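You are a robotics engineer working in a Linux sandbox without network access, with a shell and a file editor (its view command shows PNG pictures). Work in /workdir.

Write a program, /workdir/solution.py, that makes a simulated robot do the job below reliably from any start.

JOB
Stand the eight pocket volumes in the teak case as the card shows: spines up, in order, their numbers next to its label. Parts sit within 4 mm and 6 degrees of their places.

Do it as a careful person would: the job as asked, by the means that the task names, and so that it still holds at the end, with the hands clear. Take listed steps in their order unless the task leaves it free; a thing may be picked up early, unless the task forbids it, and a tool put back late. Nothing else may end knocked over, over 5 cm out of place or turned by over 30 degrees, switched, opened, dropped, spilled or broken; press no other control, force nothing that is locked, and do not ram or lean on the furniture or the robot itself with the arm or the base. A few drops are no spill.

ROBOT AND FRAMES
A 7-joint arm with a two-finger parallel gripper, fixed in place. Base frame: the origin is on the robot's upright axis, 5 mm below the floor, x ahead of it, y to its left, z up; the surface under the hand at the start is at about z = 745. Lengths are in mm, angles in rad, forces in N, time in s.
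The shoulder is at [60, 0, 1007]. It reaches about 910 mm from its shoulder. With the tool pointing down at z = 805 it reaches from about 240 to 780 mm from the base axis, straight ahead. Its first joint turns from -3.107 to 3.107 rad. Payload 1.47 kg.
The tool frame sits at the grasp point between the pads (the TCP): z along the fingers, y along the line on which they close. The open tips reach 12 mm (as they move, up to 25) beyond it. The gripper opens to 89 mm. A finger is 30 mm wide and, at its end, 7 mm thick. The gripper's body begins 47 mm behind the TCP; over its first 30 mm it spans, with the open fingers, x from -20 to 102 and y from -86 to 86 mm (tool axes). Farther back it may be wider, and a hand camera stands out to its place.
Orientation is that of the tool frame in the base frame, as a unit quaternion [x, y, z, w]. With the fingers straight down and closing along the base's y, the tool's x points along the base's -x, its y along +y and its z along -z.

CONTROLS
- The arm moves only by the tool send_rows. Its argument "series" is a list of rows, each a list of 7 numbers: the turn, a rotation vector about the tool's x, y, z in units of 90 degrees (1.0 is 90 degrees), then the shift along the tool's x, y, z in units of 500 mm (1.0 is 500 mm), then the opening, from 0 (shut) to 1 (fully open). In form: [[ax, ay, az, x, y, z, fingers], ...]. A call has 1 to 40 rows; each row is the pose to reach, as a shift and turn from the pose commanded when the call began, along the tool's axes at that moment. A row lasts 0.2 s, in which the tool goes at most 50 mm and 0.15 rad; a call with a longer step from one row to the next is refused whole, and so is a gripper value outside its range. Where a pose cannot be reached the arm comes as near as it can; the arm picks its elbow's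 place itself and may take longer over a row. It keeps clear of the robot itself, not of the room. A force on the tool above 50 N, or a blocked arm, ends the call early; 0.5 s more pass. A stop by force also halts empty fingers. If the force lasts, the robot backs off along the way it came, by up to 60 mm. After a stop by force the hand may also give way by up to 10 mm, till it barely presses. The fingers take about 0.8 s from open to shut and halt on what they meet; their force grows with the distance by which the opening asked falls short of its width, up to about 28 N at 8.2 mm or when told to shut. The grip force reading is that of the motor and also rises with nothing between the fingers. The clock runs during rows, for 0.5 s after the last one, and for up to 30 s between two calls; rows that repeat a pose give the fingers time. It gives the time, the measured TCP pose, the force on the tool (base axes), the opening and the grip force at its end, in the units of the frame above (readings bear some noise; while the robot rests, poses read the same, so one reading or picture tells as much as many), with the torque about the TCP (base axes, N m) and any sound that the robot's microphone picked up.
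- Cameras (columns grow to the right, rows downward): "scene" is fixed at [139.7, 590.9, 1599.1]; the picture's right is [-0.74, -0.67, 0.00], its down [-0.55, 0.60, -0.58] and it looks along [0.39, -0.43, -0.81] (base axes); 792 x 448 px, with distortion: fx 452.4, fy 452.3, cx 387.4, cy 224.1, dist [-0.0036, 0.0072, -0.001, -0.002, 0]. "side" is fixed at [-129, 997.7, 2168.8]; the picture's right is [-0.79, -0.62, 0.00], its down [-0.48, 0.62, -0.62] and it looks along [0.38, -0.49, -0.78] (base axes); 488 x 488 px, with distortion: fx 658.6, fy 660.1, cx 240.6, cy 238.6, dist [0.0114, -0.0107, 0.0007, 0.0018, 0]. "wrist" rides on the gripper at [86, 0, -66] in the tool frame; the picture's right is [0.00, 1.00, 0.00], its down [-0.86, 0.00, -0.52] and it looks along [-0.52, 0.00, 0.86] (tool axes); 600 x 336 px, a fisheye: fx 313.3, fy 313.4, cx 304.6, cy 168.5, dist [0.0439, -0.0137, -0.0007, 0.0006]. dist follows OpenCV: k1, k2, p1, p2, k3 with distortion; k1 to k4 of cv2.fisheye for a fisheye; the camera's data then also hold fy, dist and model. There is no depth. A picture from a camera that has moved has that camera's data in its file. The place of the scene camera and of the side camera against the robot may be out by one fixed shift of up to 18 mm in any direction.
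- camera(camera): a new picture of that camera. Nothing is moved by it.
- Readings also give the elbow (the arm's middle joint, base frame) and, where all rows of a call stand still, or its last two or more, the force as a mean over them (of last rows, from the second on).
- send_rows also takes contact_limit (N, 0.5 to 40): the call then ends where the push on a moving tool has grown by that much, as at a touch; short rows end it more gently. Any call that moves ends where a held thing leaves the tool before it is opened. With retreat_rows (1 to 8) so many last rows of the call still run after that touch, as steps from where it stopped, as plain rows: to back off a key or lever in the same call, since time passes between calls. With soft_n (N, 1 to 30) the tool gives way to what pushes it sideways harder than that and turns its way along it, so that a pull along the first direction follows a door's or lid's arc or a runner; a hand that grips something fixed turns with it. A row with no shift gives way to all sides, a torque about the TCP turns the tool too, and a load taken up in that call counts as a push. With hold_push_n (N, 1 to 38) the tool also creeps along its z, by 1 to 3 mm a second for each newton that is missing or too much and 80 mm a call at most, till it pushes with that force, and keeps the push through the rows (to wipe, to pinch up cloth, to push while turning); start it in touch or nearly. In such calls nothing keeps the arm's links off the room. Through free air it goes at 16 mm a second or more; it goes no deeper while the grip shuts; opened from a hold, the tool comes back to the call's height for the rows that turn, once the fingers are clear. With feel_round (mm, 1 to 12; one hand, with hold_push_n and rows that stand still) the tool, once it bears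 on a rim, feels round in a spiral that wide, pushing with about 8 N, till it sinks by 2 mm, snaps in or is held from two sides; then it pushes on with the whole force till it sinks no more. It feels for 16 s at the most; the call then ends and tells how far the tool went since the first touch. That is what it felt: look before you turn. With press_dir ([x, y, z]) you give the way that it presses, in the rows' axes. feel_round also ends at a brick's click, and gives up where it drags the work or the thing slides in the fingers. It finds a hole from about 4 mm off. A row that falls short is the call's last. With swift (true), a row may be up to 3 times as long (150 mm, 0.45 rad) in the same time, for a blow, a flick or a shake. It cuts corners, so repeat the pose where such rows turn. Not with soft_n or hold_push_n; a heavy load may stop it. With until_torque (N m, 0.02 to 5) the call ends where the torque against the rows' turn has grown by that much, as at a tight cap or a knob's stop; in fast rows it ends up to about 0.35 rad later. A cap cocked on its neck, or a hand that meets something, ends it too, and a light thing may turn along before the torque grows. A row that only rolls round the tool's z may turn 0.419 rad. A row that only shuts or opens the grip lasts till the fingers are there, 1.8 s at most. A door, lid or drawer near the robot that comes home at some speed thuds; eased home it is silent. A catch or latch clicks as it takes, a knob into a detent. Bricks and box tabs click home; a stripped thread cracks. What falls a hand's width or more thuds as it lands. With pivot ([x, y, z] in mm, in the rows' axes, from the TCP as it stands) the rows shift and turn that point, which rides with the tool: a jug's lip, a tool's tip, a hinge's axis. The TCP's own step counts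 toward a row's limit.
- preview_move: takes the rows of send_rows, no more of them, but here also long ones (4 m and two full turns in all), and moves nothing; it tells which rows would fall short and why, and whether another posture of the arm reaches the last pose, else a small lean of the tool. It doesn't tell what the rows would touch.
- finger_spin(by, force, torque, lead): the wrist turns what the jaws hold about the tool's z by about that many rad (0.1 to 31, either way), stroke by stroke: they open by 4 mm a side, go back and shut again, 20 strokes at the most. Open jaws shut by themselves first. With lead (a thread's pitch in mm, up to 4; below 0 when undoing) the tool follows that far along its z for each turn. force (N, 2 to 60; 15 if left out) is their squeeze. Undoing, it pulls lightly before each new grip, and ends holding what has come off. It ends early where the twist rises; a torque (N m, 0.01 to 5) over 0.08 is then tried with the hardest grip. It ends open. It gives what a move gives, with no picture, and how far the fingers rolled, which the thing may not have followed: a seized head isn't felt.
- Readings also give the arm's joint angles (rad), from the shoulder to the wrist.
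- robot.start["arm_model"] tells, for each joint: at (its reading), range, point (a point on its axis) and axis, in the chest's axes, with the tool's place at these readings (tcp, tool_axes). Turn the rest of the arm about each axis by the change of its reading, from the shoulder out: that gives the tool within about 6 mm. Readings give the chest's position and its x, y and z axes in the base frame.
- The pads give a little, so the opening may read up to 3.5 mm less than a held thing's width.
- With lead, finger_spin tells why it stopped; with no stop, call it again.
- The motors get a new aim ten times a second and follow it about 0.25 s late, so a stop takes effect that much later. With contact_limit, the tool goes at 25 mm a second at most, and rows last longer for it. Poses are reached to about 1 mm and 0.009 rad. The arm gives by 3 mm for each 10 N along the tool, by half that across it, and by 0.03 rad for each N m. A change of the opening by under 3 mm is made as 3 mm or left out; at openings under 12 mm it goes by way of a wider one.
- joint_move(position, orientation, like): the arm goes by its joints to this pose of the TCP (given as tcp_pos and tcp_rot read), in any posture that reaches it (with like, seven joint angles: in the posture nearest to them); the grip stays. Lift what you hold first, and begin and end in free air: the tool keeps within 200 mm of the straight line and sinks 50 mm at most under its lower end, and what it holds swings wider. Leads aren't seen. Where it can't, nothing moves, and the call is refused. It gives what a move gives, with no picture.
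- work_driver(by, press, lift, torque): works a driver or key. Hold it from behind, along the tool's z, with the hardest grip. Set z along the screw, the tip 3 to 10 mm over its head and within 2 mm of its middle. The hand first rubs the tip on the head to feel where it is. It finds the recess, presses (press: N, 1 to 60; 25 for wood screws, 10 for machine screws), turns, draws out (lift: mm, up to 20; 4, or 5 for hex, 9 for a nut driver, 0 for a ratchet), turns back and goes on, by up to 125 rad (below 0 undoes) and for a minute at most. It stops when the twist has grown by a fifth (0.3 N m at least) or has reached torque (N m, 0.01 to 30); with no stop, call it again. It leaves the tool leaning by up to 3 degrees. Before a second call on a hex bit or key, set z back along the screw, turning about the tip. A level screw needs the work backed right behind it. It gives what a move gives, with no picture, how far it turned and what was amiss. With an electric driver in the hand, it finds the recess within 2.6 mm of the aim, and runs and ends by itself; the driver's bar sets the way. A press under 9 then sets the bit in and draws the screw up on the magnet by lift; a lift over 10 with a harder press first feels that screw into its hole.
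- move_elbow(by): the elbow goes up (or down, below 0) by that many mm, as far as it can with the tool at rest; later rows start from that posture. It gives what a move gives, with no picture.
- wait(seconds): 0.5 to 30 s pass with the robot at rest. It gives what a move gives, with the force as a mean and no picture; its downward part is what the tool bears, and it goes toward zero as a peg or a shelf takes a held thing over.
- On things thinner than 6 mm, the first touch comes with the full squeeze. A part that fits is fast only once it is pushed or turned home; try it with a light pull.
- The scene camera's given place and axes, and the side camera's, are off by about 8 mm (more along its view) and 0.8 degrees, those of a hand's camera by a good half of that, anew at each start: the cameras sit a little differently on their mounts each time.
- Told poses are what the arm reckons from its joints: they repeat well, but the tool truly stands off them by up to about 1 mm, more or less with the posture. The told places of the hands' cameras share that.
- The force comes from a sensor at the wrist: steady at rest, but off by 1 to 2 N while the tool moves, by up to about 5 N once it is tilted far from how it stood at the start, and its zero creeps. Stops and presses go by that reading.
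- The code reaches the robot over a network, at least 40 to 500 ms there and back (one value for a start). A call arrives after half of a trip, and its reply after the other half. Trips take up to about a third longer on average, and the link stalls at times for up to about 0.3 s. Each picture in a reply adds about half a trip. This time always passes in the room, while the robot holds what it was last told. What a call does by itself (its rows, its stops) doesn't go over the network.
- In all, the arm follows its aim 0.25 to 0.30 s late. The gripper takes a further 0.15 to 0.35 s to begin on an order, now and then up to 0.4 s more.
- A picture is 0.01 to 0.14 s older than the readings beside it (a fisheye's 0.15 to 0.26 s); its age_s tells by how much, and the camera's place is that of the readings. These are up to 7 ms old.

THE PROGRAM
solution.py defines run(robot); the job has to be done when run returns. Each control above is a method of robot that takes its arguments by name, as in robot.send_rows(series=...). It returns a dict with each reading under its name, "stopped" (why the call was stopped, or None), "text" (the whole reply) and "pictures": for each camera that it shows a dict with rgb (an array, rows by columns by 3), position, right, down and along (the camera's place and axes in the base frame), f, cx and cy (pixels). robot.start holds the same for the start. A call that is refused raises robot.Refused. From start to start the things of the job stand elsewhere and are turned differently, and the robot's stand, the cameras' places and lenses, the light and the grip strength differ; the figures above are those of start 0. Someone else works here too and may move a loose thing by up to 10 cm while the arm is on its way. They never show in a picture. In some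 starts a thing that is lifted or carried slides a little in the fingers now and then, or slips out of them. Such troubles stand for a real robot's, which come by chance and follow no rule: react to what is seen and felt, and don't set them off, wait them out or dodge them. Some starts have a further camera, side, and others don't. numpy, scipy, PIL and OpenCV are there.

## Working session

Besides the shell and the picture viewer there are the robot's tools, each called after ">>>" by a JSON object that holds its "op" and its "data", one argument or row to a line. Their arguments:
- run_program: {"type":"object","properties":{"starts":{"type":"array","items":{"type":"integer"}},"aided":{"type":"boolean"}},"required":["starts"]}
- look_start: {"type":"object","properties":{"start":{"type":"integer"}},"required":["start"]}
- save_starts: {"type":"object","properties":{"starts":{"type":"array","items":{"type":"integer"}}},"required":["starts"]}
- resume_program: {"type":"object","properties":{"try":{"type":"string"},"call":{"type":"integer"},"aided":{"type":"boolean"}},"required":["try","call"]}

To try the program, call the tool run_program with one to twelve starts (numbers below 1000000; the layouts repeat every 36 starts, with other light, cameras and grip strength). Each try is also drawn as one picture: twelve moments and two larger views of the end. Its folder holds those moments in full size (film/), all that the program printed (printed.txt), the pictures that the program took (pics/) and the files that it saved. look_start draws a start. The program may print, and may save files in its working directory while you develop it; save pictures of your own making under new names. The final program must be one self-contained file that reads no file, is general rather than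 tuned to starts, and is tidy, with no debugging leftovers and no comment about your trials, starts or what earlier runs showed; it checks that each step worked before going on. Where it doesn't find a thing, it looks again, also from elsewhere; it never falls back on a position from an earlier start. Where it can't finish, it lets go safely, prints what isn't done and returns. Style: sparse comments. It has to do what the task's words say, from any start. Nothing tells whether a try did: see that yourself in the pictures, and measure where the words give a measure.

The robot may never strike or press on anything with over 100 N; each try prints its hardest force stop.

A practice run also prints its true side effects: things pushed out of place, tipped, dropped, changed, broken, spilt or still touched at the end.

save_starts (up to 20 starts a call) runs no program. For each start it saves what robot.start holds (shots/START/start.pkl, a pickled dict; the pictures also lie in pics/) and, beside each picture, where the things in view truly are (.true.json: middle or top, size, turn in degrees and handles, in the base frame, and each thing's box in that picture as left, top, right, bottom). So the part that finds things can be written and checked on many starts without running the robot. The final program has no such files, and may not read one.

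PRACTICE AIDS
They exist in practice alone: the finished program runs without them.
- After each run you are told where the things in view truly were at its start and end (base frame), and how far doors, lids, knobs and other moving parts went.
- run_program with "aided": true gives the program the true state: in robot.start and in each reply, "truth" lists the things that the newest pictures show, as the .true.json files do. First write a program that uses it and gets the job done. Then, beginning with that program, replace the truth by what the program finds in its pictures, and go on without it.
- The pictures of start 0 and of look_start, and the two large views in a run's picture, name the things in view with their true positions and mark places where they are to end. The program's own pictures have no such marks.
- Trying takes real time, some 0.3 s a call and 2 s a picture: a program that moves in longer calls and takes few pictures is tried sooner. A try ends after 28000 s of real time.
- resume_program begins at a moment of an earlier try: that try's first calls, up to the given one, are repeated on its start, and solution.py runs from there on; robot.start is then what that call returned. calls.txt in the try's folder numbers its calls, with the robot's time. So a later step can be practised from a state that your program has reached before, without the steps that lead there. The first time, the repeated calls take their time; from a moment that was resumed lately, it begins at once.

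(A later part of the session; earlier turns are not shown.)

```bash
cd /workdir && cat src/a_head.py src/c_arm.py
```

```text
"""Stand the eight pocket volumes in the teak case: spines up, in order, numbers next to the label.

Poses are 4x4 matrices in the base frame, in mm. A volume's frame sits on the middle of its spine: x across it,
y away from the number, z out of the spine. The case's frame sits in the middle of its rim: x from volume 8
to volume 1, y away from the label, z up.
"""
import base64
import contextlib
import itertools
import time

import cv2
import numpy as np
from scipy.spatial.transform import Rotation

THICK = {8: 23, 7: 21, 6: 25, 5: 19, 4: 22, 3: 26, 2: 20, 1: 24}
LENGTH, HEIGHT, CROWN = 150, 105.7, 2.6
INNER, WALL, RIM, FLOOR = np.array([91.5, 76.5]), 12.0, 80.0, 12.0
STAND_FLOOR = 10.0
TABLE_GUESS = 742.0
FULL_OPEN = 89.0
LENS = np.array([86.15, 0.0, -66.55])
LENS_TILT = 0.543
UP = np.array([0.0, 0.0, 1.0])


class Trouble(Exception):
    """A step did not work; the job looks again and retries."""


class Hopeless(Exception):
    """The job cannot be finished."""


def pose(position=(0, 0, 0), rotvec=(0, 0, 0)):
    T = np.eye(4)
    T[:3, :3] = cv2.Rodrigues(np.array(rotvec, float))[0]
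    T[:3, 3] = position
    return T


def shift(x=0.0, y=0.0, z=0.0):
    return pose((x, y, z))


def turn(x=0.0, y=0.0, z=0.0):
    return pose(rotvec=(x, y, z))


def nudge(six):
    return pose(six[:3], six[3:])


def as_six(T):
    return np.r_[T[:3, 3], Rotation.from_matrix(T[:3, :3]).as_rotvec()]


MOUNT = pose(LENS, (0, -LENS_TILT, 0)) @ turn(z=np.pi / 2)
inv = np.linalg.inv
norm = np.linalg.norm


def unit(v):
    return v / (norm(v, axis=-1, keepdims=True) + 1e-12)


def apply(T, points):
    return np.asarray(points, float) @ T[:3, :3].T + T[:3, 3]


def heading(T):
    return np.arctan2(T[1, 0] - T[0, 1], T[0, 0] + T[1, 1])


def levelled(T):
    return pose(T[:3, 3], (0, 0, heading(T)))


def grid(xs, ys):
    x, y = np.meshgrid(xs, ys)
    return np.stack([x, y, np.zeros_like(x)], -1).astype(float)


def centred(count, step):
    return (np.arange(count) - (count - 1) / 2) * step


def peak_offset(a, b, c):
    return float(np.clip((a - c) / (2 * min(a - 2 * b + c, -1e-9)), -1, 1))


def tip_reach(opening):
    """How far the finger tips stand beyond the TCP; they swing on 55 mm links."""
    return np.sqrt(55.0 ** 2 - (opening / 2 - 8.5) ** 2) - 29.8


def book_box(n, T, margin=0.0):
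    half = np.array([THICK[n] / 2, LENGTH / 2, HEIGHT / 2])
    return T @ shift(z=-HEIGHT / 2), half + margin


def finger_boxes(tool, opening, margin):
    tip = tip_reach(opening)
    parts = ((3.5, 10, (15, 3.5, 10)), (7, 40, (16, 7, 22)), (20, 62, (20, 18, 18)))
    return [(tool @ shift(0, side * (opening / 2 + out), tip - back), np.array(half) + margin)
            for side in (-1, 1) for out, back, half in parts]


def solve(residuals, size, rounds):
    """Robust Gauss-Newton; residuals(x) gives the pixel errors and the prior errors."""
    x = np.zeros(size)
    for k in range(rounds):
        pixel, prior = residuals(x)
        scale = max(0.5, 2 * np.percentile(np.abs(pixel), max(50, 100 - 20 * k)))
        weight = np.r_[2.5 / np.sqrt(1 + (pixel / scale) ** 2), np.ones(len(prior))]
        now = np.r_[pixel, prior]
        slope = np.array([np.concatenate(residuals(x + 1e-5 * e)) - now for e in np.eye(size)]).T / 1e-5
        x = x - np.linalg.lstsq(slope * weight[:, None], now * weight, rcond=None)[0]
    return x


class Chain:
    """The arm's kinematics."""

    def __init__(self, start):
        model = start["arm_model"]
        chest = pose(start["chest position"])
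        chest[:3, :3] = np.array(start["chest axes"]).T
        tool = pose(model["tcp"], Rotation.from_matrix(np.array(model["tool_axes"]).T).as_rotvec())
        self.zero = np.array(model["at"])
        self.low, self.high = np.array(model["range"]).T
        self.points = apply(chest, model["point"])
        self.axes = unit(np.array(model["axis"]) @ chest[:3, :3].T)
        self.tool = chest @ tool
        self.shoulder = self.points[1]
        self.span = norm(self.points[3] - self.shoulder) + norm(self.points[5] - self.points[3])
        wrist = apply(inv(self.tool), self.points[5])
        self.wrist_back, self.wrist_aside = -wrist[2], norm(wrist[:2])

    def forward(self, q):
        T, points, axes = np.eye(4), [], []
        for point, axis, angle in zip(self.points, self.axes, q - self.zero):
            points.append(apply(T, point))
            axes.append(T[:3, :3] @ axis)
            T = T @ pose(rotvec=axis * angle)
            T[:3, 3] = points[-1] - T[:3, :3] @ point
        return T @ self.tool, np.array(points), np.array(axes)

    def jacobian(self, q, T):
        """How frame T moves with the joints, in its own axes."""
        _, points, axes = self.forward(q)
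        return np.r_[T[:3, :3].T @ np.cross(axes, T[:3, 3] - points).T, T[:3, :3].T @ axes.T]

    def bearing(self, point):
        return np.arctan2(point[1] - self.shoulder[1], point[0] - self.shoulder[0])

    def radius(self, point):
        return norm(point[:2] - self.shoulder[:2])

    def slack(self, T):
        """The stretch that the arm has left at this tool pose."""
        x, y, z = apply(inv(T), self.shoulder)
        return self.span - np.hypot(np.hypot(x, y) - self.wrist_aside, z + self.wrist_back)

    def posture(self, T):
        """Joint angles for T with the elbow up and the joints off their stops, or None."""
        if self.slack(T) < 0.5:
            return None
        q = np.array([self.bearing(apply(T, (0, 0, -self.wrist_back))), 0.4, 0, 1.5, 0, 1.24, 0])
        rest = inv(self.forward(q)[0]) @ T
        q[6] = heading(rest)
        scale = np.array([1, 1, 1, 300, 300, 300]) / 300
        low, high = self.low + 0.1, self.high - 0.15
        low[3] = 0.42
        for step in range(70):
            now = self.forward(q)[0]
            error = as_six(inv(now) @ T) * scale
            excess = np.clip(q, low, high) - q
            rows = np.r_[self.jacobian(q, now) * scale[:, None], np.diag(0.05 * (excess != 0)), 0.002 * np.eye(7)[2:3]]
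            change = np.linalg.lstsq(rows, np.r_[error, 0.05 * excess, -0.002 * q[2]], rcond=None)[0]
            q = q + change * min(1.0, (0.3 if step < 25 else 0.03) / (np.abs(change).max() + 1e-9))
            if np.abs(change).max() < 1e-3:
                break
        good = norm(error) < 3e-3 and np.all(q > self.low) and np.all(q < self.high)
        return q if good else None


class Arm:
    """Moves by absolute tool poses and takes wrist pictures. hand is the held volume's pose in the tool's frame."""

    def __init__(self, robot):
        self.robot = robot
        self.chain = Chain(robot.start)
        self.calibration = np.zeros(13)
        self.reply = robot.start
        self.pose = self.measured()
        self.opening = self.width
        self.held, self.hand = None, None

    @property
    def width(self):
        return self.reply["grip_width"]

    @property
    def joints(self):
        return np.array(self.reply["joint angles"])

    @property
    def torque(self):
        return np.array(self.reply["ft_torque"])

    def gripping(self):
        return self.held is not None and abs(self.width - THICK[self.held]) < 6

    def measured(self):
        return pose(self.reply["tcp_pos"], Rotation.from_quat(self.reply["tcp_rot"]).as_rotvec())

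    def arrived(self, reply, goal):
        self.reply = reply
        miss = as_six(inv(goal) @ self.measured())
        there = not reply["stopped"] and norm(miss[:3]) < 12 and norm(miss[3:]) < 0.08
        self.pose = goal if there else self.measured()
        return there

    def move(self, *goals, opening=None, step=25.0, hold=0, **options):
        """Straight lines through the goals; opening may be one value or one for each goal."""
        openings = np.broadcast_to(self.opening if opening is None else opening, len(goals))
        path, last = [], self.pose
        for goal, width in zip(goals, openings):
            six = as_six(inv(last) @ goal)
            count = int(max(norm(six[:3]) / step, norm(six[3:]) / min(0.13, step / 150)) + 1)
            path += [(last @ nudge(six * (k + 1) / count), width) for k in range(count)]
            last = goal
        path += path[-1:] * hold
        for first in range(0, len(path), 40):
            part = path[first:first + 40]
            rows = []
            for T, width in part:
                six = as_six(inv(self.pose) @ T)
                rows.append(np.r_[six[3:] / (np.pi / 2), six[:3] / 500, np.clip(width / FULL_OPEN, 0, 1)].tolist())
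            reply = self.robot.send_rows(series=rows, **options)
            self.opening = float(part[-1][1])
            if not self.arrived(reply, part[-1][0]):
                return False
        return True

    def fingers(self, opening, hold=1):
        return self.move(self.pose, opening=opening, hold=hold)

    def rise(self, height, **options):
        return self.move(self.in_reach(shift(z=height) @ self.pose), **options)

    def in_reach(self, T, pivot=None, spare=6.0):
        """T, leaned away from the robot about the pivot just as far as it takes to be reached."""
        pivot = T[:3, 3] if pivot is None else pivot
        axis = unit(np.cross(pivot - self.chain.shoulder, UP))
        for angle in np.arange(0, 0.9, 0.01):
            leaned = pose(pivot, axis * angle) @ pose(-pivot) @ T
            if self.chain.slack(leaned) >= spare:
                return leaned
        raise Trouble("out of reach")

    def travel(self, goal):
        """Goes through free air by the joints, or in rows along the same path where it would sag or is refused."""
        q = self.chain.posture(goal)
        if q is None:
            raise Trouble("no posture for a pose")
        floor = min(goal[2, 3], self.pose[2, 3])
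        count = int(np.abs(q - self.joints).max() / 0.25) + 2
        path = [self.chain.forward(joints)[0] for joints in np.linspace(self.joints, q, count + 1)[1:-1]]
        there = None
        if min(T[2, 3] for T in path) > floor - 6:
            with contextlib.suppress(self.robot.Refused):
                turned = Rotation.from_matrix(goal[:3, :3]).as_quat().tolist()
                reply = self.robot.joint_move(position=goal[:3, 3].tolist(), orientation=turned, like=q.tolist())
                there = self.arrived(reply, goal)
        if there is None:
            there = self.move(*(self.in_reach(shift(z=max(0, floor - T[2, 3])) @ T) for T in path), goal, step=40)
        if not there:
            raise Trouble(f"stopped on the way ({self.reply['stopped']})")

    def look(self):
        time.sleep(0.4)
        picture = self.robot.camera(camera="wrist")["pictures"]["wrist"]
        view = View(picture, self.chain, self.joints, self.width, self.calibration)
        if self.gripping():
            view.screens.append(book_box(self.held, view.tool @ self.hand, 1.5))
        return view

    def view_pose(self, target, distance, swing=0.0, slant=0.0):
        """A tool pose whose camera faces the target, from above or slanted over the fingers."""
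        lens = pose(target) @ turn(z=self.chain.bearing(target) + swing) @ turn(x=np.pi) @ turn(y=-slant)
        return self.in_reach(lens @ shift(z=-distance) @ turn(y=LENS_TILT) @ pose(-LENS), np.array(target), 15)

    def look_at(self, target, distance, swing=0.0, slant=0.0):
        self.travel(self.view_pose(target, distance, swing, slant))
        if self.width < FULL_OPEN - 3 and not self.held:
            self.fingers(FULL_OPEN, 0)
        return self.look()
```

```bash
cd /workdir && cat src/d_job.py
```

```text
DEPTH = 22.0
LEAN, DIP = 0.18, 0.09
AT_RIM, IN_RIM = RIM - FLOOR + 8, RIM - FLOOR - 5
OVER_ROW = HEIGHT + 14


def grip_pose(n, flip, lean, depth=DEPTH):
    """The tool in the frame of volume n."""
    return shift(z=-depth) @ turn(z=flip * np.pi / 2) @ turn(x=np.pi) @ turn(y=lean) @ shift(z=-tip_reach(THICK[n]))


def rolled(T, angle, pivot):
    return T @ pose(pivot, (0, angle, 0)) @ pose(-np.array(pivot))


class Scene:
    """Where the case and the volumes were last seen, and the looks that find them."""

    def __init__(self, arm, start):
        self.arm, self.chain = arm, arm.chain
        eye, along = (np.array(start["pictures"]["scene"][key]) for key in ("position", "along"))
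        self.bearing = self.chain.bearing(eye + along * (TABLE_GUESS + RIM - eye[2]) / along[2])
        self.table = TABLE_GUESS
        self.case = None
        self.books = {}
        self.row = {}
        self.views, self.records = [], []

    def boxes(self):
        return [book_box(n, T, 0.5) for n, T in self.books.items()]

    def spot(self, swing, radius):
        point = apply(pose(self.chain.shoulder, (0, 0, self.bearing + swing)), (radius, 0, 0))
        return np.r_[point[:2], self.table + HEIGHT]

    def same_way_round(self, T):
        return T @ turn(z=np.pi * (self.case is not None and T[:3, 0] @ self.case[:3, 0] < 0))

    def on_table(self, T):
        return pose((*T[:2, 3], self.table + RIM), (0, 0, heading(T)))

    def in_the_case(self, T):
        return np.all(np.abs((inv(self.case) @ T)[:2, 3]) < INNER + WALL)

    def note_books(self, view):
        spines = find_spines(view, self.table + HEIGHT + STAND_FLOOR - 3)
        records = [(view, n, T, seen) for n, (T, seen) in spines.items() if T[2, 2] > 0.98 and n not in self.row]
        self.books.update({n: T for _, n, T, _ in records})
        dbg('seen', [r[1] for r in records])
        return records

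    def take_in(self, view, errors=(0,)):
        """Notes all that the picture shows, and keeps it for the calibration."""
        self.views.append(view)
        self.records += self.note_books(view)
        if len(self.books) > 2:
            self.table = np.median([T[2, 3] for T in self.books.values()]) - HEIGHT - STAND_FLOOR
        for error in errors:
            found = find_case(view, self.table + RIM + error, self.boxes(), True)
            dbg('   and', error, found and (found[0][:3, 3].round(), len(found[1])))
            if found and len(found[1]) >= 40:
                T, quality, sightings = track_case(view, self.same_way_round(found[0]), 10, self.boxes(), (2.5, 1.5))
                if quality > 0.8:
                    self.case = T
                    self.records.append((view, "case", T, sightings))
                    return

    def sweep(self):
        for swing, radius in ((-0.5, 540), (0.5, 580), (0, 520), (0.6, 740), (0.9, 560), (-0.85, 480), (0, 380),
                              (0.25, 700), (-0.3, 700), (0.7, 380), (-0.6, 380), (1.2, 600), (-1.2, 560)):
            yield self.arm.look_at(self.spot(swing, radius), 380)

    def survey(self):
        arm = self.arm
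        arm.rise(max(0, self.table + 330 - arm.pose[2, 3]), step=45)
        self.views, self.records = [], []
        for view in self.sweep():
            self.take_in(view)
            if len({record[1] for record in self.records}) == len(THICK) + 1:
                break
        if self.case is None:
            raise Trouble("the case is not to be seen")
        for swing, slant in ((-1.6, 0.3), (0, -0.25), (1.6, 0.3), (0, 0.45)):
            self.take_in(arm.look_at(self.case[:3, 3], 300, swing, slant), (0, -10, 10))
        if sum(record[1] == "case" for record in self.records) < 3:
            raise Trouble("the case is not seen clearly")
        self.recalibrate()
        self.find_label()
        dbg('case', as_six(self.case).round(3))

    def recalibrate(self):
        calibration, error = calibrate(self.records)
        dbg('cal', calibration.round(4), round(error, 2))
        if error > 2.0:
            raise Trouble("the pictures disagree")
        self.arm.calibration = calibration
        for view in self.views:
            view.correct(calibration)
        heights = []
        for view, name, T, sightings in self.records:
            if name == "case":
                self.case = self.same_way_round(levelled(fit(view, sightings, T, (20, 20, 20, 0.001, 0.001, 0.2))))
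                heights.append(self.case[2, 3])
            elif name in self.books:
                self.books[name] = fit(view, sightings, levelled(T), LOOSE)
        self.table = np.median(heights) - RIM
        dbg('table', np.round(heights, 1) - RIM)

    def find_label(self):
        def evidence():
            recent = [view for view in self.views if track_case(view, self.case, 1, self.boxes(), (2.5,))[1] > 0.6]
            return sum(label_evidence(view, self.case, self.boxes()) for view in recent)

        near = np.sign(apply(inv(self.case), self.chain.shoulder)[1])
        for side, slant in ((near, 0.55), (-near, 0.55), (near, 0.7), (-near, 0.7)):
            if abs(evidence()) > 0.6:
                break
            wall = apply(self.case, (0, side * (INNER[1] + WALL), 0))
            swing = np.angle(np.exp(1j * (heading(self.case) + side * np.pi / 2 - self.chain.bearing(wall))))
            self.take_in(self.arm.look_at(wall, 400, np.clip(swing, -2.6, 2.6), slant))
        dbg('label', evidence())
        if abs(evidence()) < 0.3:
            raise Trouble("the label is not to be seen")
        if evidence() < 0:
            self.case = self.case @ turn(z=np.pi)

    def seek(self, n, near):
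        """Looks for volume n where it was last known, then all over the table."""
        self.books.pop(n, None)
        close = () if near is None else (self.arm.look_at(np.r_[near[:2], self.table + HEIGHT], 300, swing, slant)
                                         for swing, slant in ((0, 0), (1.2, 0.35)))
        for view in itertools.chain(close, self.sweep()):
            self.note_books(view)
            if n in self.books:
                return
        raise Hopeless(f"volume {n} is not to be found")

    def case_near(self, view, guess):
        """The case's pose if the picture shows it within a few millimetres of the guess, else None."""
        T = track_row(view, guess, self.row, self.boxes()) if self.row else None
        boxes = self.boxes() + [book_box(n, guess @ place, 1.0) for n, place in self.row.items()]
        for search in (2.5, 6):
            rim, quality, sightings = track_case(view, guess if T is None else T, 0.7, boxes, (search, 2, 1.5))
            dbg('  case', T is not None and as_six(inv(guess) @ T)[[0, 1, 2, 5]].round(3), round(quality, 2), len(sightings), as_six(inv(guess) @ rim)[[0, 1, 2, 5]].round(3))
            if quality > 0.75 and len(sightings) >= (20 if T is None else 28):
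                return rim
            if T is not None:
                return T
        return None

    def follow_case(self, view):
        """Measures the case anew, also if it was moved; False if the picture doesn't show it."""
        def guesses():
            yield self.case
            for n, (T, _) in find_spines(view, self.table + FLOOR + HEIGHT).items():
                if n in self.row:
                    yield T @ inv(self.row[n])
            found = find_case(view, self.table + RIM, self.boxes(), False)
            if found:
                yield self.same_way_round(found[0])

        for guess in guesses():
            if norm(guess[:2, 3] - self.case[:2, 3]) < 150:
                T = self.case_near(view, self.on_table(guess))
                if T is not None:
                    self.case = self.on_table(T)
                    return True
        return False

    def regain_case(self):
        """Looks for the case from further off, with the tool upright so that a volume may stay in the fingers."""
        for swing, aside in itertools.product((0, -1.3, 1.3), (-150, 150)):
            above = self.arm.view_pose(self.case[:3, 3], 400, swing, 0.45)
            self.arm.travel(self.arm.in_reach(above @ shift(y=aside)))
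            if self.follow_case(self.arm.look()):
                dbg('regain', as_six(self.case).round(2))
                return
        raise Trouble("the case is not to be found")


class Job:
    """Fills the case from its far end, each volume pressing the row together before it is let go."""

    def __init__(self, robot):
        self.arm = Arm(robot)
        self.chain = self.arm.chain
        self.scene = Scene(self.arm, robot.start)
        self.order, self.far = [], 1
        self.fallen, self.tries = [], 0
        self.hand_bias = self.taken_from = self.lost_at = None

    def slot(self, n):
        before = self.order[:self.order.index(n)]
        return self.far * (INNER[0] - sum(THICK[k] for k in before) - THICK[n] / 2)

    def in_case(self, x, lift=0.0, y=0.0):
        return self.scene.case @ shift(x, y, FLOOR + HEIGHT - RIM + lift)

    def offset(self, n):
        """How volume n stands off its place."""
        return as_six(inv(self.in_case(self.slot(n))) @ self.scene.case @ self.scene.row[n])

    def stance(self, n, x, lift, y=0.0, dip=0.0):
        """Volume n with its lowest corner at this lift: one end dipped, and leaning unless it is the last."""
        corner = np.array([-self.far * THICK[n] / 2, -np.sign(dip) * LENGTH / 2, -HEIGHT])
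        lean = -self.far * LEAN * (n != self.order[-1])
        return self.in_case(x, lift, y) @ pose(corner, (0, lean, 0)) @ turn(x=dip) @ pose(-corner)

    def furthest(self, n, x, grip, lift=AT_RIM):
        """x, or the nearest place short of it that the arm reaches with volume n."""
        while self.chain.slack(self.stance(n, x, lift) @ grip) < 5 and self.far * x > -INNER[0] - WALL:
            x -= self.far
        return x

    def choose_grip(self, n, book):
        """The grip, and the angle by which a distant volume has to be tipped towards the robot."""
        toward = np.sign(apply(inv(book), self.chain.shoulder)[0])
        options = []
        for flip, lean in itertools.product((-1, 1), np.radians(np.arange(-15, 26, 5))):
            grip = grip_pose(n, flip, lean)
            entry = self.furthest(n, self.slot(n) - self.far * 8, grip)
            over_case = self.stance(n, entry, AT_RIM) @ grip
            short = abs(self.slot(n) - self.far * 8 - entry) + 99 * (self.chain.slack(over_case) < 5)
            for roll in np.radians(np.arange(0, 33, 2)):
                tool = rolled(book, toward * roll, (0, 0, -DEPTH)) @ grip
                if self.chain.slack(shift(z=DEPTH) @ tool) > 5:
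                    ends = [self.chain.posture(self.arm.in_reach(T)) for T in (tool, over_case)]
                    if all(q is not None for q in ends):
                        twist = max(abs(q[6]) + abs(q[2]) for q in ends)
                        options.append((abs(lean) + 1.5 * roll + 0.01 * short + 0.01 * twist, flip, lean, toward * roll))
                    break
        if not options:
            raise Hopeless(f"volume {n} is out of reach")
        _, flip, lean, roll = min(options)
        dbg('grip', flip, round(np.degrees(lean)), round(np.degrees(roll)))
        return grip_pose(n, flip, lean), roll

    def approach(self, n):
        """Hovers over volume n and measures it: its pose, the grip, the tipping angle and the arm's drift."""
        arm, scene = self.arm, self.scene
        if n not in scene.books:
            scene.seek(n, self.lost_at)
        for _ in range(4):
            was = levelled(scene.books[n])
            grip, roll = self.choose_grip(n, was)
            arm.travel(arm.in_reach(shift(z=DEPTH + 48) @ rolled(was, roll, (0, 0, -DEPTH)) @ grip @ shift(x=8)))
            arm.fingers(THICK[n] + 18 + 50 * abs(roll), 0)
            view = arm.look()
            book, quality, _ = track_spine(view, n, was, LOOSE)
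            dbg('pick', n, round(quality, 2), read_number(view, book), as_six(inv(was) @ book).round(3), round(book[2, 3] - scene.table, 1))
            if quality < 0.8 or read_number(view, book) not in (n, None):
                scene.seek(n, was[:3, 3])
                continue
            scene.books[n] = book
            if norm(book[:3, 3] - was[:3, 3]) < 6:
                pitch = np.arcsin(book[2, 1])
                return levelled(book) @ turn(x=pitch * (abs(pitch) > 0.025)), grip, roll, arm.pose @ inv(view.tool)
        raise Trouble(f"volume {n} is not seen clearly")

    def measure_held(self, view):
        """The held volume's pose in the tool's frame, and its sightings."""
        arm, spread = self.arm, (2, 10, 10, 0.15, 0.003, 0.03)
        for sink, pitch in itertools.product((0, 9), (0, 0.15, -0.15, 0.3, -0.3)):
            guess = view.tool @ arm.hand @ shift(z=-sink) @ turn(x=pitch)
            T, quality, sightings = track_spine(view, arm.held, guess, spread, [], (7, 4, 2, 1.5))
            dbg('  held', round(quality, 2), len(sightings), as_six(inv(view.tool @ arm.hand) @ T).round(3))
            if quality > 0.72 and len(sightings) >= 12:
                return inv(view.tool) @ T, sightings
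        raise Trouble(f"volume {arm.held} is not seen in the fingers")

    def pick(self, n):
        arm, scene = self.arm, self.scene
        book, grip, roll, drift = self.approach(n)
        astride = drift @ rolled(book, roll, (0, 0, -DEPTH)) @ grip
        if not (arm.move(arm.in_reach(shift(z=DEPTH + 14) @ astride, spare=1), step=12, contact_limit=8)
                and arm.move(astride, step=4, contact_limit=6)):
            raise Trouble(f"the fingers met something at volume {n}")
        if roll:
            edge = (np.sign(roll) * THICK[n] / 2, 0, -HEIGHT)
            tipped = drift @ rolled(book, roll, edge) @ grip
            arm.fingers(THICK[n] + 5 + DEPTH * abs(roll), 0)
            arm.move(tipped, step=3, contact_limit=10)
        arm.fingers(0, 2)
        arm.held, arm.hand, self.taken_from = n, inv(grip), book
        self.hand_bias, self.tries = np.zeros(6), 0
        del scene.books[n]
        if not arm.gripping():
            raise Trouble(f"volume {n} is not in the fingers")
        view = arm.look()
        hand, sightings = self.measure_held(view)
        if not roll and all(record[1] != "held" for record in scene.records):
            scene.records.append((view, "held", arm.hand, sightings))
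            scene.views.append(view)
            scene.recalibrate()
            hand = self.measure_held(view)[0]
        if not roll and book[2, 1] == 0:
            self.hand_bias[3] = np.clip((view.tool @ hand)[2, 1], -0.01, 0.01)
        self.lift(scene.table + FLOOR + HEIGHT + OVER_ROW - book[2, 3] + 25 * abs(roll))

    def lift(self, height):
        arm = self.arm
        foot = apply(arm.pose @ arm.hand, (0, 0, -HEIGHT))
        path = [arm.in_reach(shift(z=z) @ arm.pose, foot + z * UP, 3) for z in np.linspace(0, height, 7)[1:]]
        if not (arm.move(*path, step=8) and arm.gripping()):
            raise Trouble(f"volume {arm.held} did not come up")

    def hover(self, x):
        """Carries the held volume over the case and measures both; gives the arm's drift."""
        arm, scene = self.arm, self.scene
        for _ in range(4):
            over = self.stance(arm.held, x, OVER_ROW + 4)
            tool = over @ inv(arm.hand)
            arm.travel(arm.in_reach(pose(35 * unit(tool[:3, 0] * (1, 1, 0))) @ tool, apply(over, (0, 0, -HEIGHT))))
            if not arm.gripping():
                raise Trouble(f"volume {arm.held} slipped out")
            view = arm.look()
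            slid = as_six(inv(arm.hand) @ self.measure_held(view)[0]) - self.hand_bias
            arm.hand = arm.hand @ nudge(slid * (1, 1, 1, 1, 0, 0.5))
            if not scene.follow_case(view):
                scene.regain_case()
            elif norm(as_six(inv(over) @ self.stance(arm.held, x, OVER_ROW + 4)) * (1, 1, 1, 0, 0, 100)) < 6:
                return arm.pose @ inv(view.tool)
        raise Trouble("the case is not seen clearly")

    def place(self):
        """Takes the held volume in by one corner first, presses the row together with it and sets it down.

        It leans away from the row to leave room for a finger, and rocks upright when let go.
        """
        arm, scene, far = self.arm, self.scene, self.far
        n = arm.held
        slot, last = self.slot(n), n == self.order[-1]
        behind = max([0.0] + [-far * self.offset(k)[0] for k in scene.row])
        entry = self.furthest(n, slot - far * (behind + 7), inv(arm.hand))
        drift = self.hover(entry)
        grip = inv(arm.hand)

        def tool(*where):
            return drift @ self.stance(n, *where) @ grip

        ends = [end for end in (-1, 1) if self.chain.slack(tool(entry, AT_RIM, 0, end * DIP)) > 3] or [0]
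        end = ends[self.tries % len(ends)]
        self.tries += 1
        path = [arm.in_reach(tool(entry, z), apply(self.stance(n, entry, z), (0, 0, -HEIGHT)), 3)
                for z in np.linspace(OVER_ROW, AT_RIM, 4)]
        if not (arm.move(path[0], step=15) and arm.move(*path[1:], step=5, contact_limit=6)):
            raise Trouble(f"volume {n} met something over the case")
        if INNER[0] + far * entry < THICK[n] / 2 + 14:
            arm.move(tool(slot + far * min(self.tries, 3), AT_RIM), step=3, hold=1, contact_limit=14)
            entry = slot - far * (1.4 - 0.7 * min(self.tries, 3) if last else 6)
        bottom = tool(entry, 1.5)
        if last:
            tips = apply(grip, [(x, 0, tip_reach(THICK[n])) for x in (-15, 15)])
            bottom = tool(slot - far * 1.5, 3 - CROWN - tips[:, 2].min())
        path = [tool(entry, AT_RIM, 3 * end, end * DIP), tool(entry, IN_RIM, 3 * end, end * DIP),
                tool(entry, IN_RIM, -1.5 * end, end * DIP), tool(entry, IN_RIM - 2, -1.5 * end), tool(entry, IN_RIM - 14)]
        if not arm.move(*path, bottom, step=4, contact_limit=9 if last else 6):
            short = arm.pose[2, 3] - bottom[2, 3]
            dbg('  short', round(short, 1))
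            if short > 12 or not arm.gripping():
                raise Trouble(f"volume {n} caught on the way in")
            drift = shift(z=short + 1.5) @ drift
        rest = slot - far * 1.5
        if not last:
            rest = self.furthest(n, slot + far * (2 if behind < 1.2 else 4.5), grip, 2)
            arm.move(tool(entry, 1.5), tool(rest, 1.5), step=3, hold=2, contact_limit=14)
            rest += (arm.measured() - tool(rest, 1.5))[:3, 3] @ scene.case[:3, 0] - far * 0.7
            arm.move(tool(rest, 0), step=3)
        if not arm.gripping():
            raise Trouble(f"volume {n} slipped out")
        arm.fingers(THICK[n] + 4, 2)
        arm.held = None
        self.expect(n, rest - slot)
        arm.move(arm.in_reach(pose(25 * UP + 6 * far * (not last) * scene.case[:3, 0]) @ arm.pose, spare=1), step=3)
        self.inspect()

    def expect(self, new, short):
        """Notes where the new volume and those that it pushed along should stand now."""
        scene = self.scene
        pushed = [n for n in scene.row if self.far * (short - self.offset(n)[0]) > 1.5]
        for n in pushed + [new]:
            scene.row.pop(n, None)
            scene.books[n] = self.in_case(self.slot(n) + short)

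    def inspect(self):
        """Backs off and looks into the case; the row is then those volumes that stand there in order."""
        arm, scene = self.arm, self.scene
        height = max(0, scene.table + FLOOR + HEIGHT + 98 - arm.pose[2, 3])
        arm.move(arm.in_reach(shift(z=height) @ arm.pose @ shift(x=35)), opening=FULL_OPEN, hold=2)
        places = {n: inv(scene.case) @ T for n, T in scene.books.items() if scene.in_the_case(T)} | scene.row
        seen = {}
        for swing in (None, -1.2, 1.2):
            view = arm.look() if swing is None else arm.look_at(scene.case[:3, 3], 300, swing, 0.3)
            if scene.follow_case(view):
                for n, place in places.items():
                    T, quality, _ = track_spine(view, n, levelled(scene.case @ place), LOOSE)
                    if quality > 0.75:
                        seen[n] = inv(scene.case) @ T
                if len(seen) < len(places) or swing:
                    spines = find_spines(view, scene.table + FLOOR + HEIGHT)
                    seen = {n: inv(scene.case) @ T for n, (T, _) in spines.items() if scene.in_the_case(T)} | seen
                if set(places) <= set(seen):
                    break
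            dbg('  poor', set(places) - set(seen))
        scene.books = {n: T for n, T in scene.books.items() if n not in places}
        scene.books.update({n: scene.case @ place for n, place in seen.items()})
        standing = [n for n, T in seen.items() if T[0, 0] > 0.98 and T[2, 3] > FLOOR + HEIGHT - RIM - 8
                    and abs(T[0, 3]) + THICK[n] / 2 < INNER[0] + 4]
        scene.row = {n: seen[n] for n in itertools.takewhile(standing.__contains__, self.order)}
        scene.books = {n: T for n, T in scene.books.items() if n not in scene.row}
        self.fallen = [n for n in places if n not in standing]
        dbg('  row', [self.offset(n)[0].round(1).item() for n in scene.row], [self.offset(n).round(3) for n in scene.row][-1:], 'z', [self.offset(n)[2].round(1).item() for n in scene.row])

    def proud(self):
        """The volumes that are not down on the case's floor."""
        return [n for n in self.scene.row if self.offset(n)[2] + abs(self.offset(n)[3]) * LENGTH / 3 > 3.5]

    def poke(self, n, start, end, limit):
        """Pushes volume n with the shut fingers, their tips going from start to end."""
        arm = self.arm
        grip = max((grip_pose(n, flip, 0, CROWN) for flip in (-1, 1)), key=lambda T: (start @ T)[:3, 0] @ arm.pose[:3, 0])
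        clear = shift(z=self.scene.table + FLOOR + HEIGHT + 45 - min(start[2, 3], end[2, 3]))
        dbg('press', n)
        arm.travel(arm.in_reach(clear @ start @ grip))
        arm.fingers(0)
        if arm.move(arm.in_reach(start @ grip, start[:3, 3]), step=5, contact_limit=6):
            arm.move(arm.in_reach(end @ grip, end[:3, 3]), step=5, contact_limit=limit)
        back = pose(3 * unit((start - end)[:3, 3])) @ arm.pose
        arm.move(back, arm.in_reach(clear @ back), step=10)
        self.inspect()

    def press_down(self, n):
        offset = self.offset(n)
        top = self.in_case(self.slot(n) + offset[0], 0, np.clip(offset[3] * 1000, -45, 45))
        self.poke(n, shift(z=offset[2] + 12) @ top, shift(z=-2) @ top, 20)

    def push_upright(self, n):
        """Sweeps the finger tips over the rim, to raise a volume that leans on the case's near end."""
        level = RIM - FLOOR - HEIGHT + CROWN + 3
        self.scene.books[n] = self.in_case(self.slot(n))
        self.poke(n, self.in_case(-self.far * (INNER[0] + 28), level),
                  self.in_case(self.slot(n) - self.far * (THICK[n] / 2 + 7), level), 10)
        self.fallen = []

    def step(self):
        """Does the next thing; False once the job is done."""
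        if not self.order:
            self.scene.survey()
            self.far = 1 if apply(inv(self.scene.case), self.chain.shoulder)[0] < 0 else -1
            self.order = sorted(THICK)[::self.far]
        elif self.arm.held:
            self.place()
        elif self.proud():
            self.press_down(self.proud()[0])
        elif len(self.scene.row) < len(self.order):
            n = self.order[len(self.scene.row)]
            if n in self.fallen:
                self.push_upright(n)
            else:
                self.pick(n)
        else:
            return False
        return True

    def recover(self):
        arm, scene = self.arm, self.scene
        lost = None if arm.gripping() else arm.held
        if lost:
            self.lost_at, arm.held = arm.pose[:3, 3], None
            if arm.width > 5:
                arm.fingers(arm.width + 8)
        lowest = apply(arm.pose @ arm.hand, (0, 0, -HEIGHT)) if arm.held else apply(arm.pose, (0, 0, 60))
        arm.rise(max(0, scene.table + FLOOR + OVER_ROW - lowest[2]), step=10)
        if lost and scene.in_the_case(arm.pose):
            scene.books[lost] = self.in_case((inv(scene.case) @ arm.pose)[0, 3])
            self.inspect()


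def run(robot):
    job = Job(robot)
    troubles = 0
    for _ in range(60):
        try:
            if troubles > 10 or not job.step():
                break
        except Hopeless as reason:
            print("Giving up:", reason)
            break
        except Trouble as trouble:
            print("Retrying:", trouble)
            troubles += 1 if job.order else 4
            job.recover()
    missing = [n for n in THICK if n not in job.scene.row]
    print(f"Not done: volumes {sorted(missing)} are not in place." if missing else "All eight volumes stand in the case.")
```

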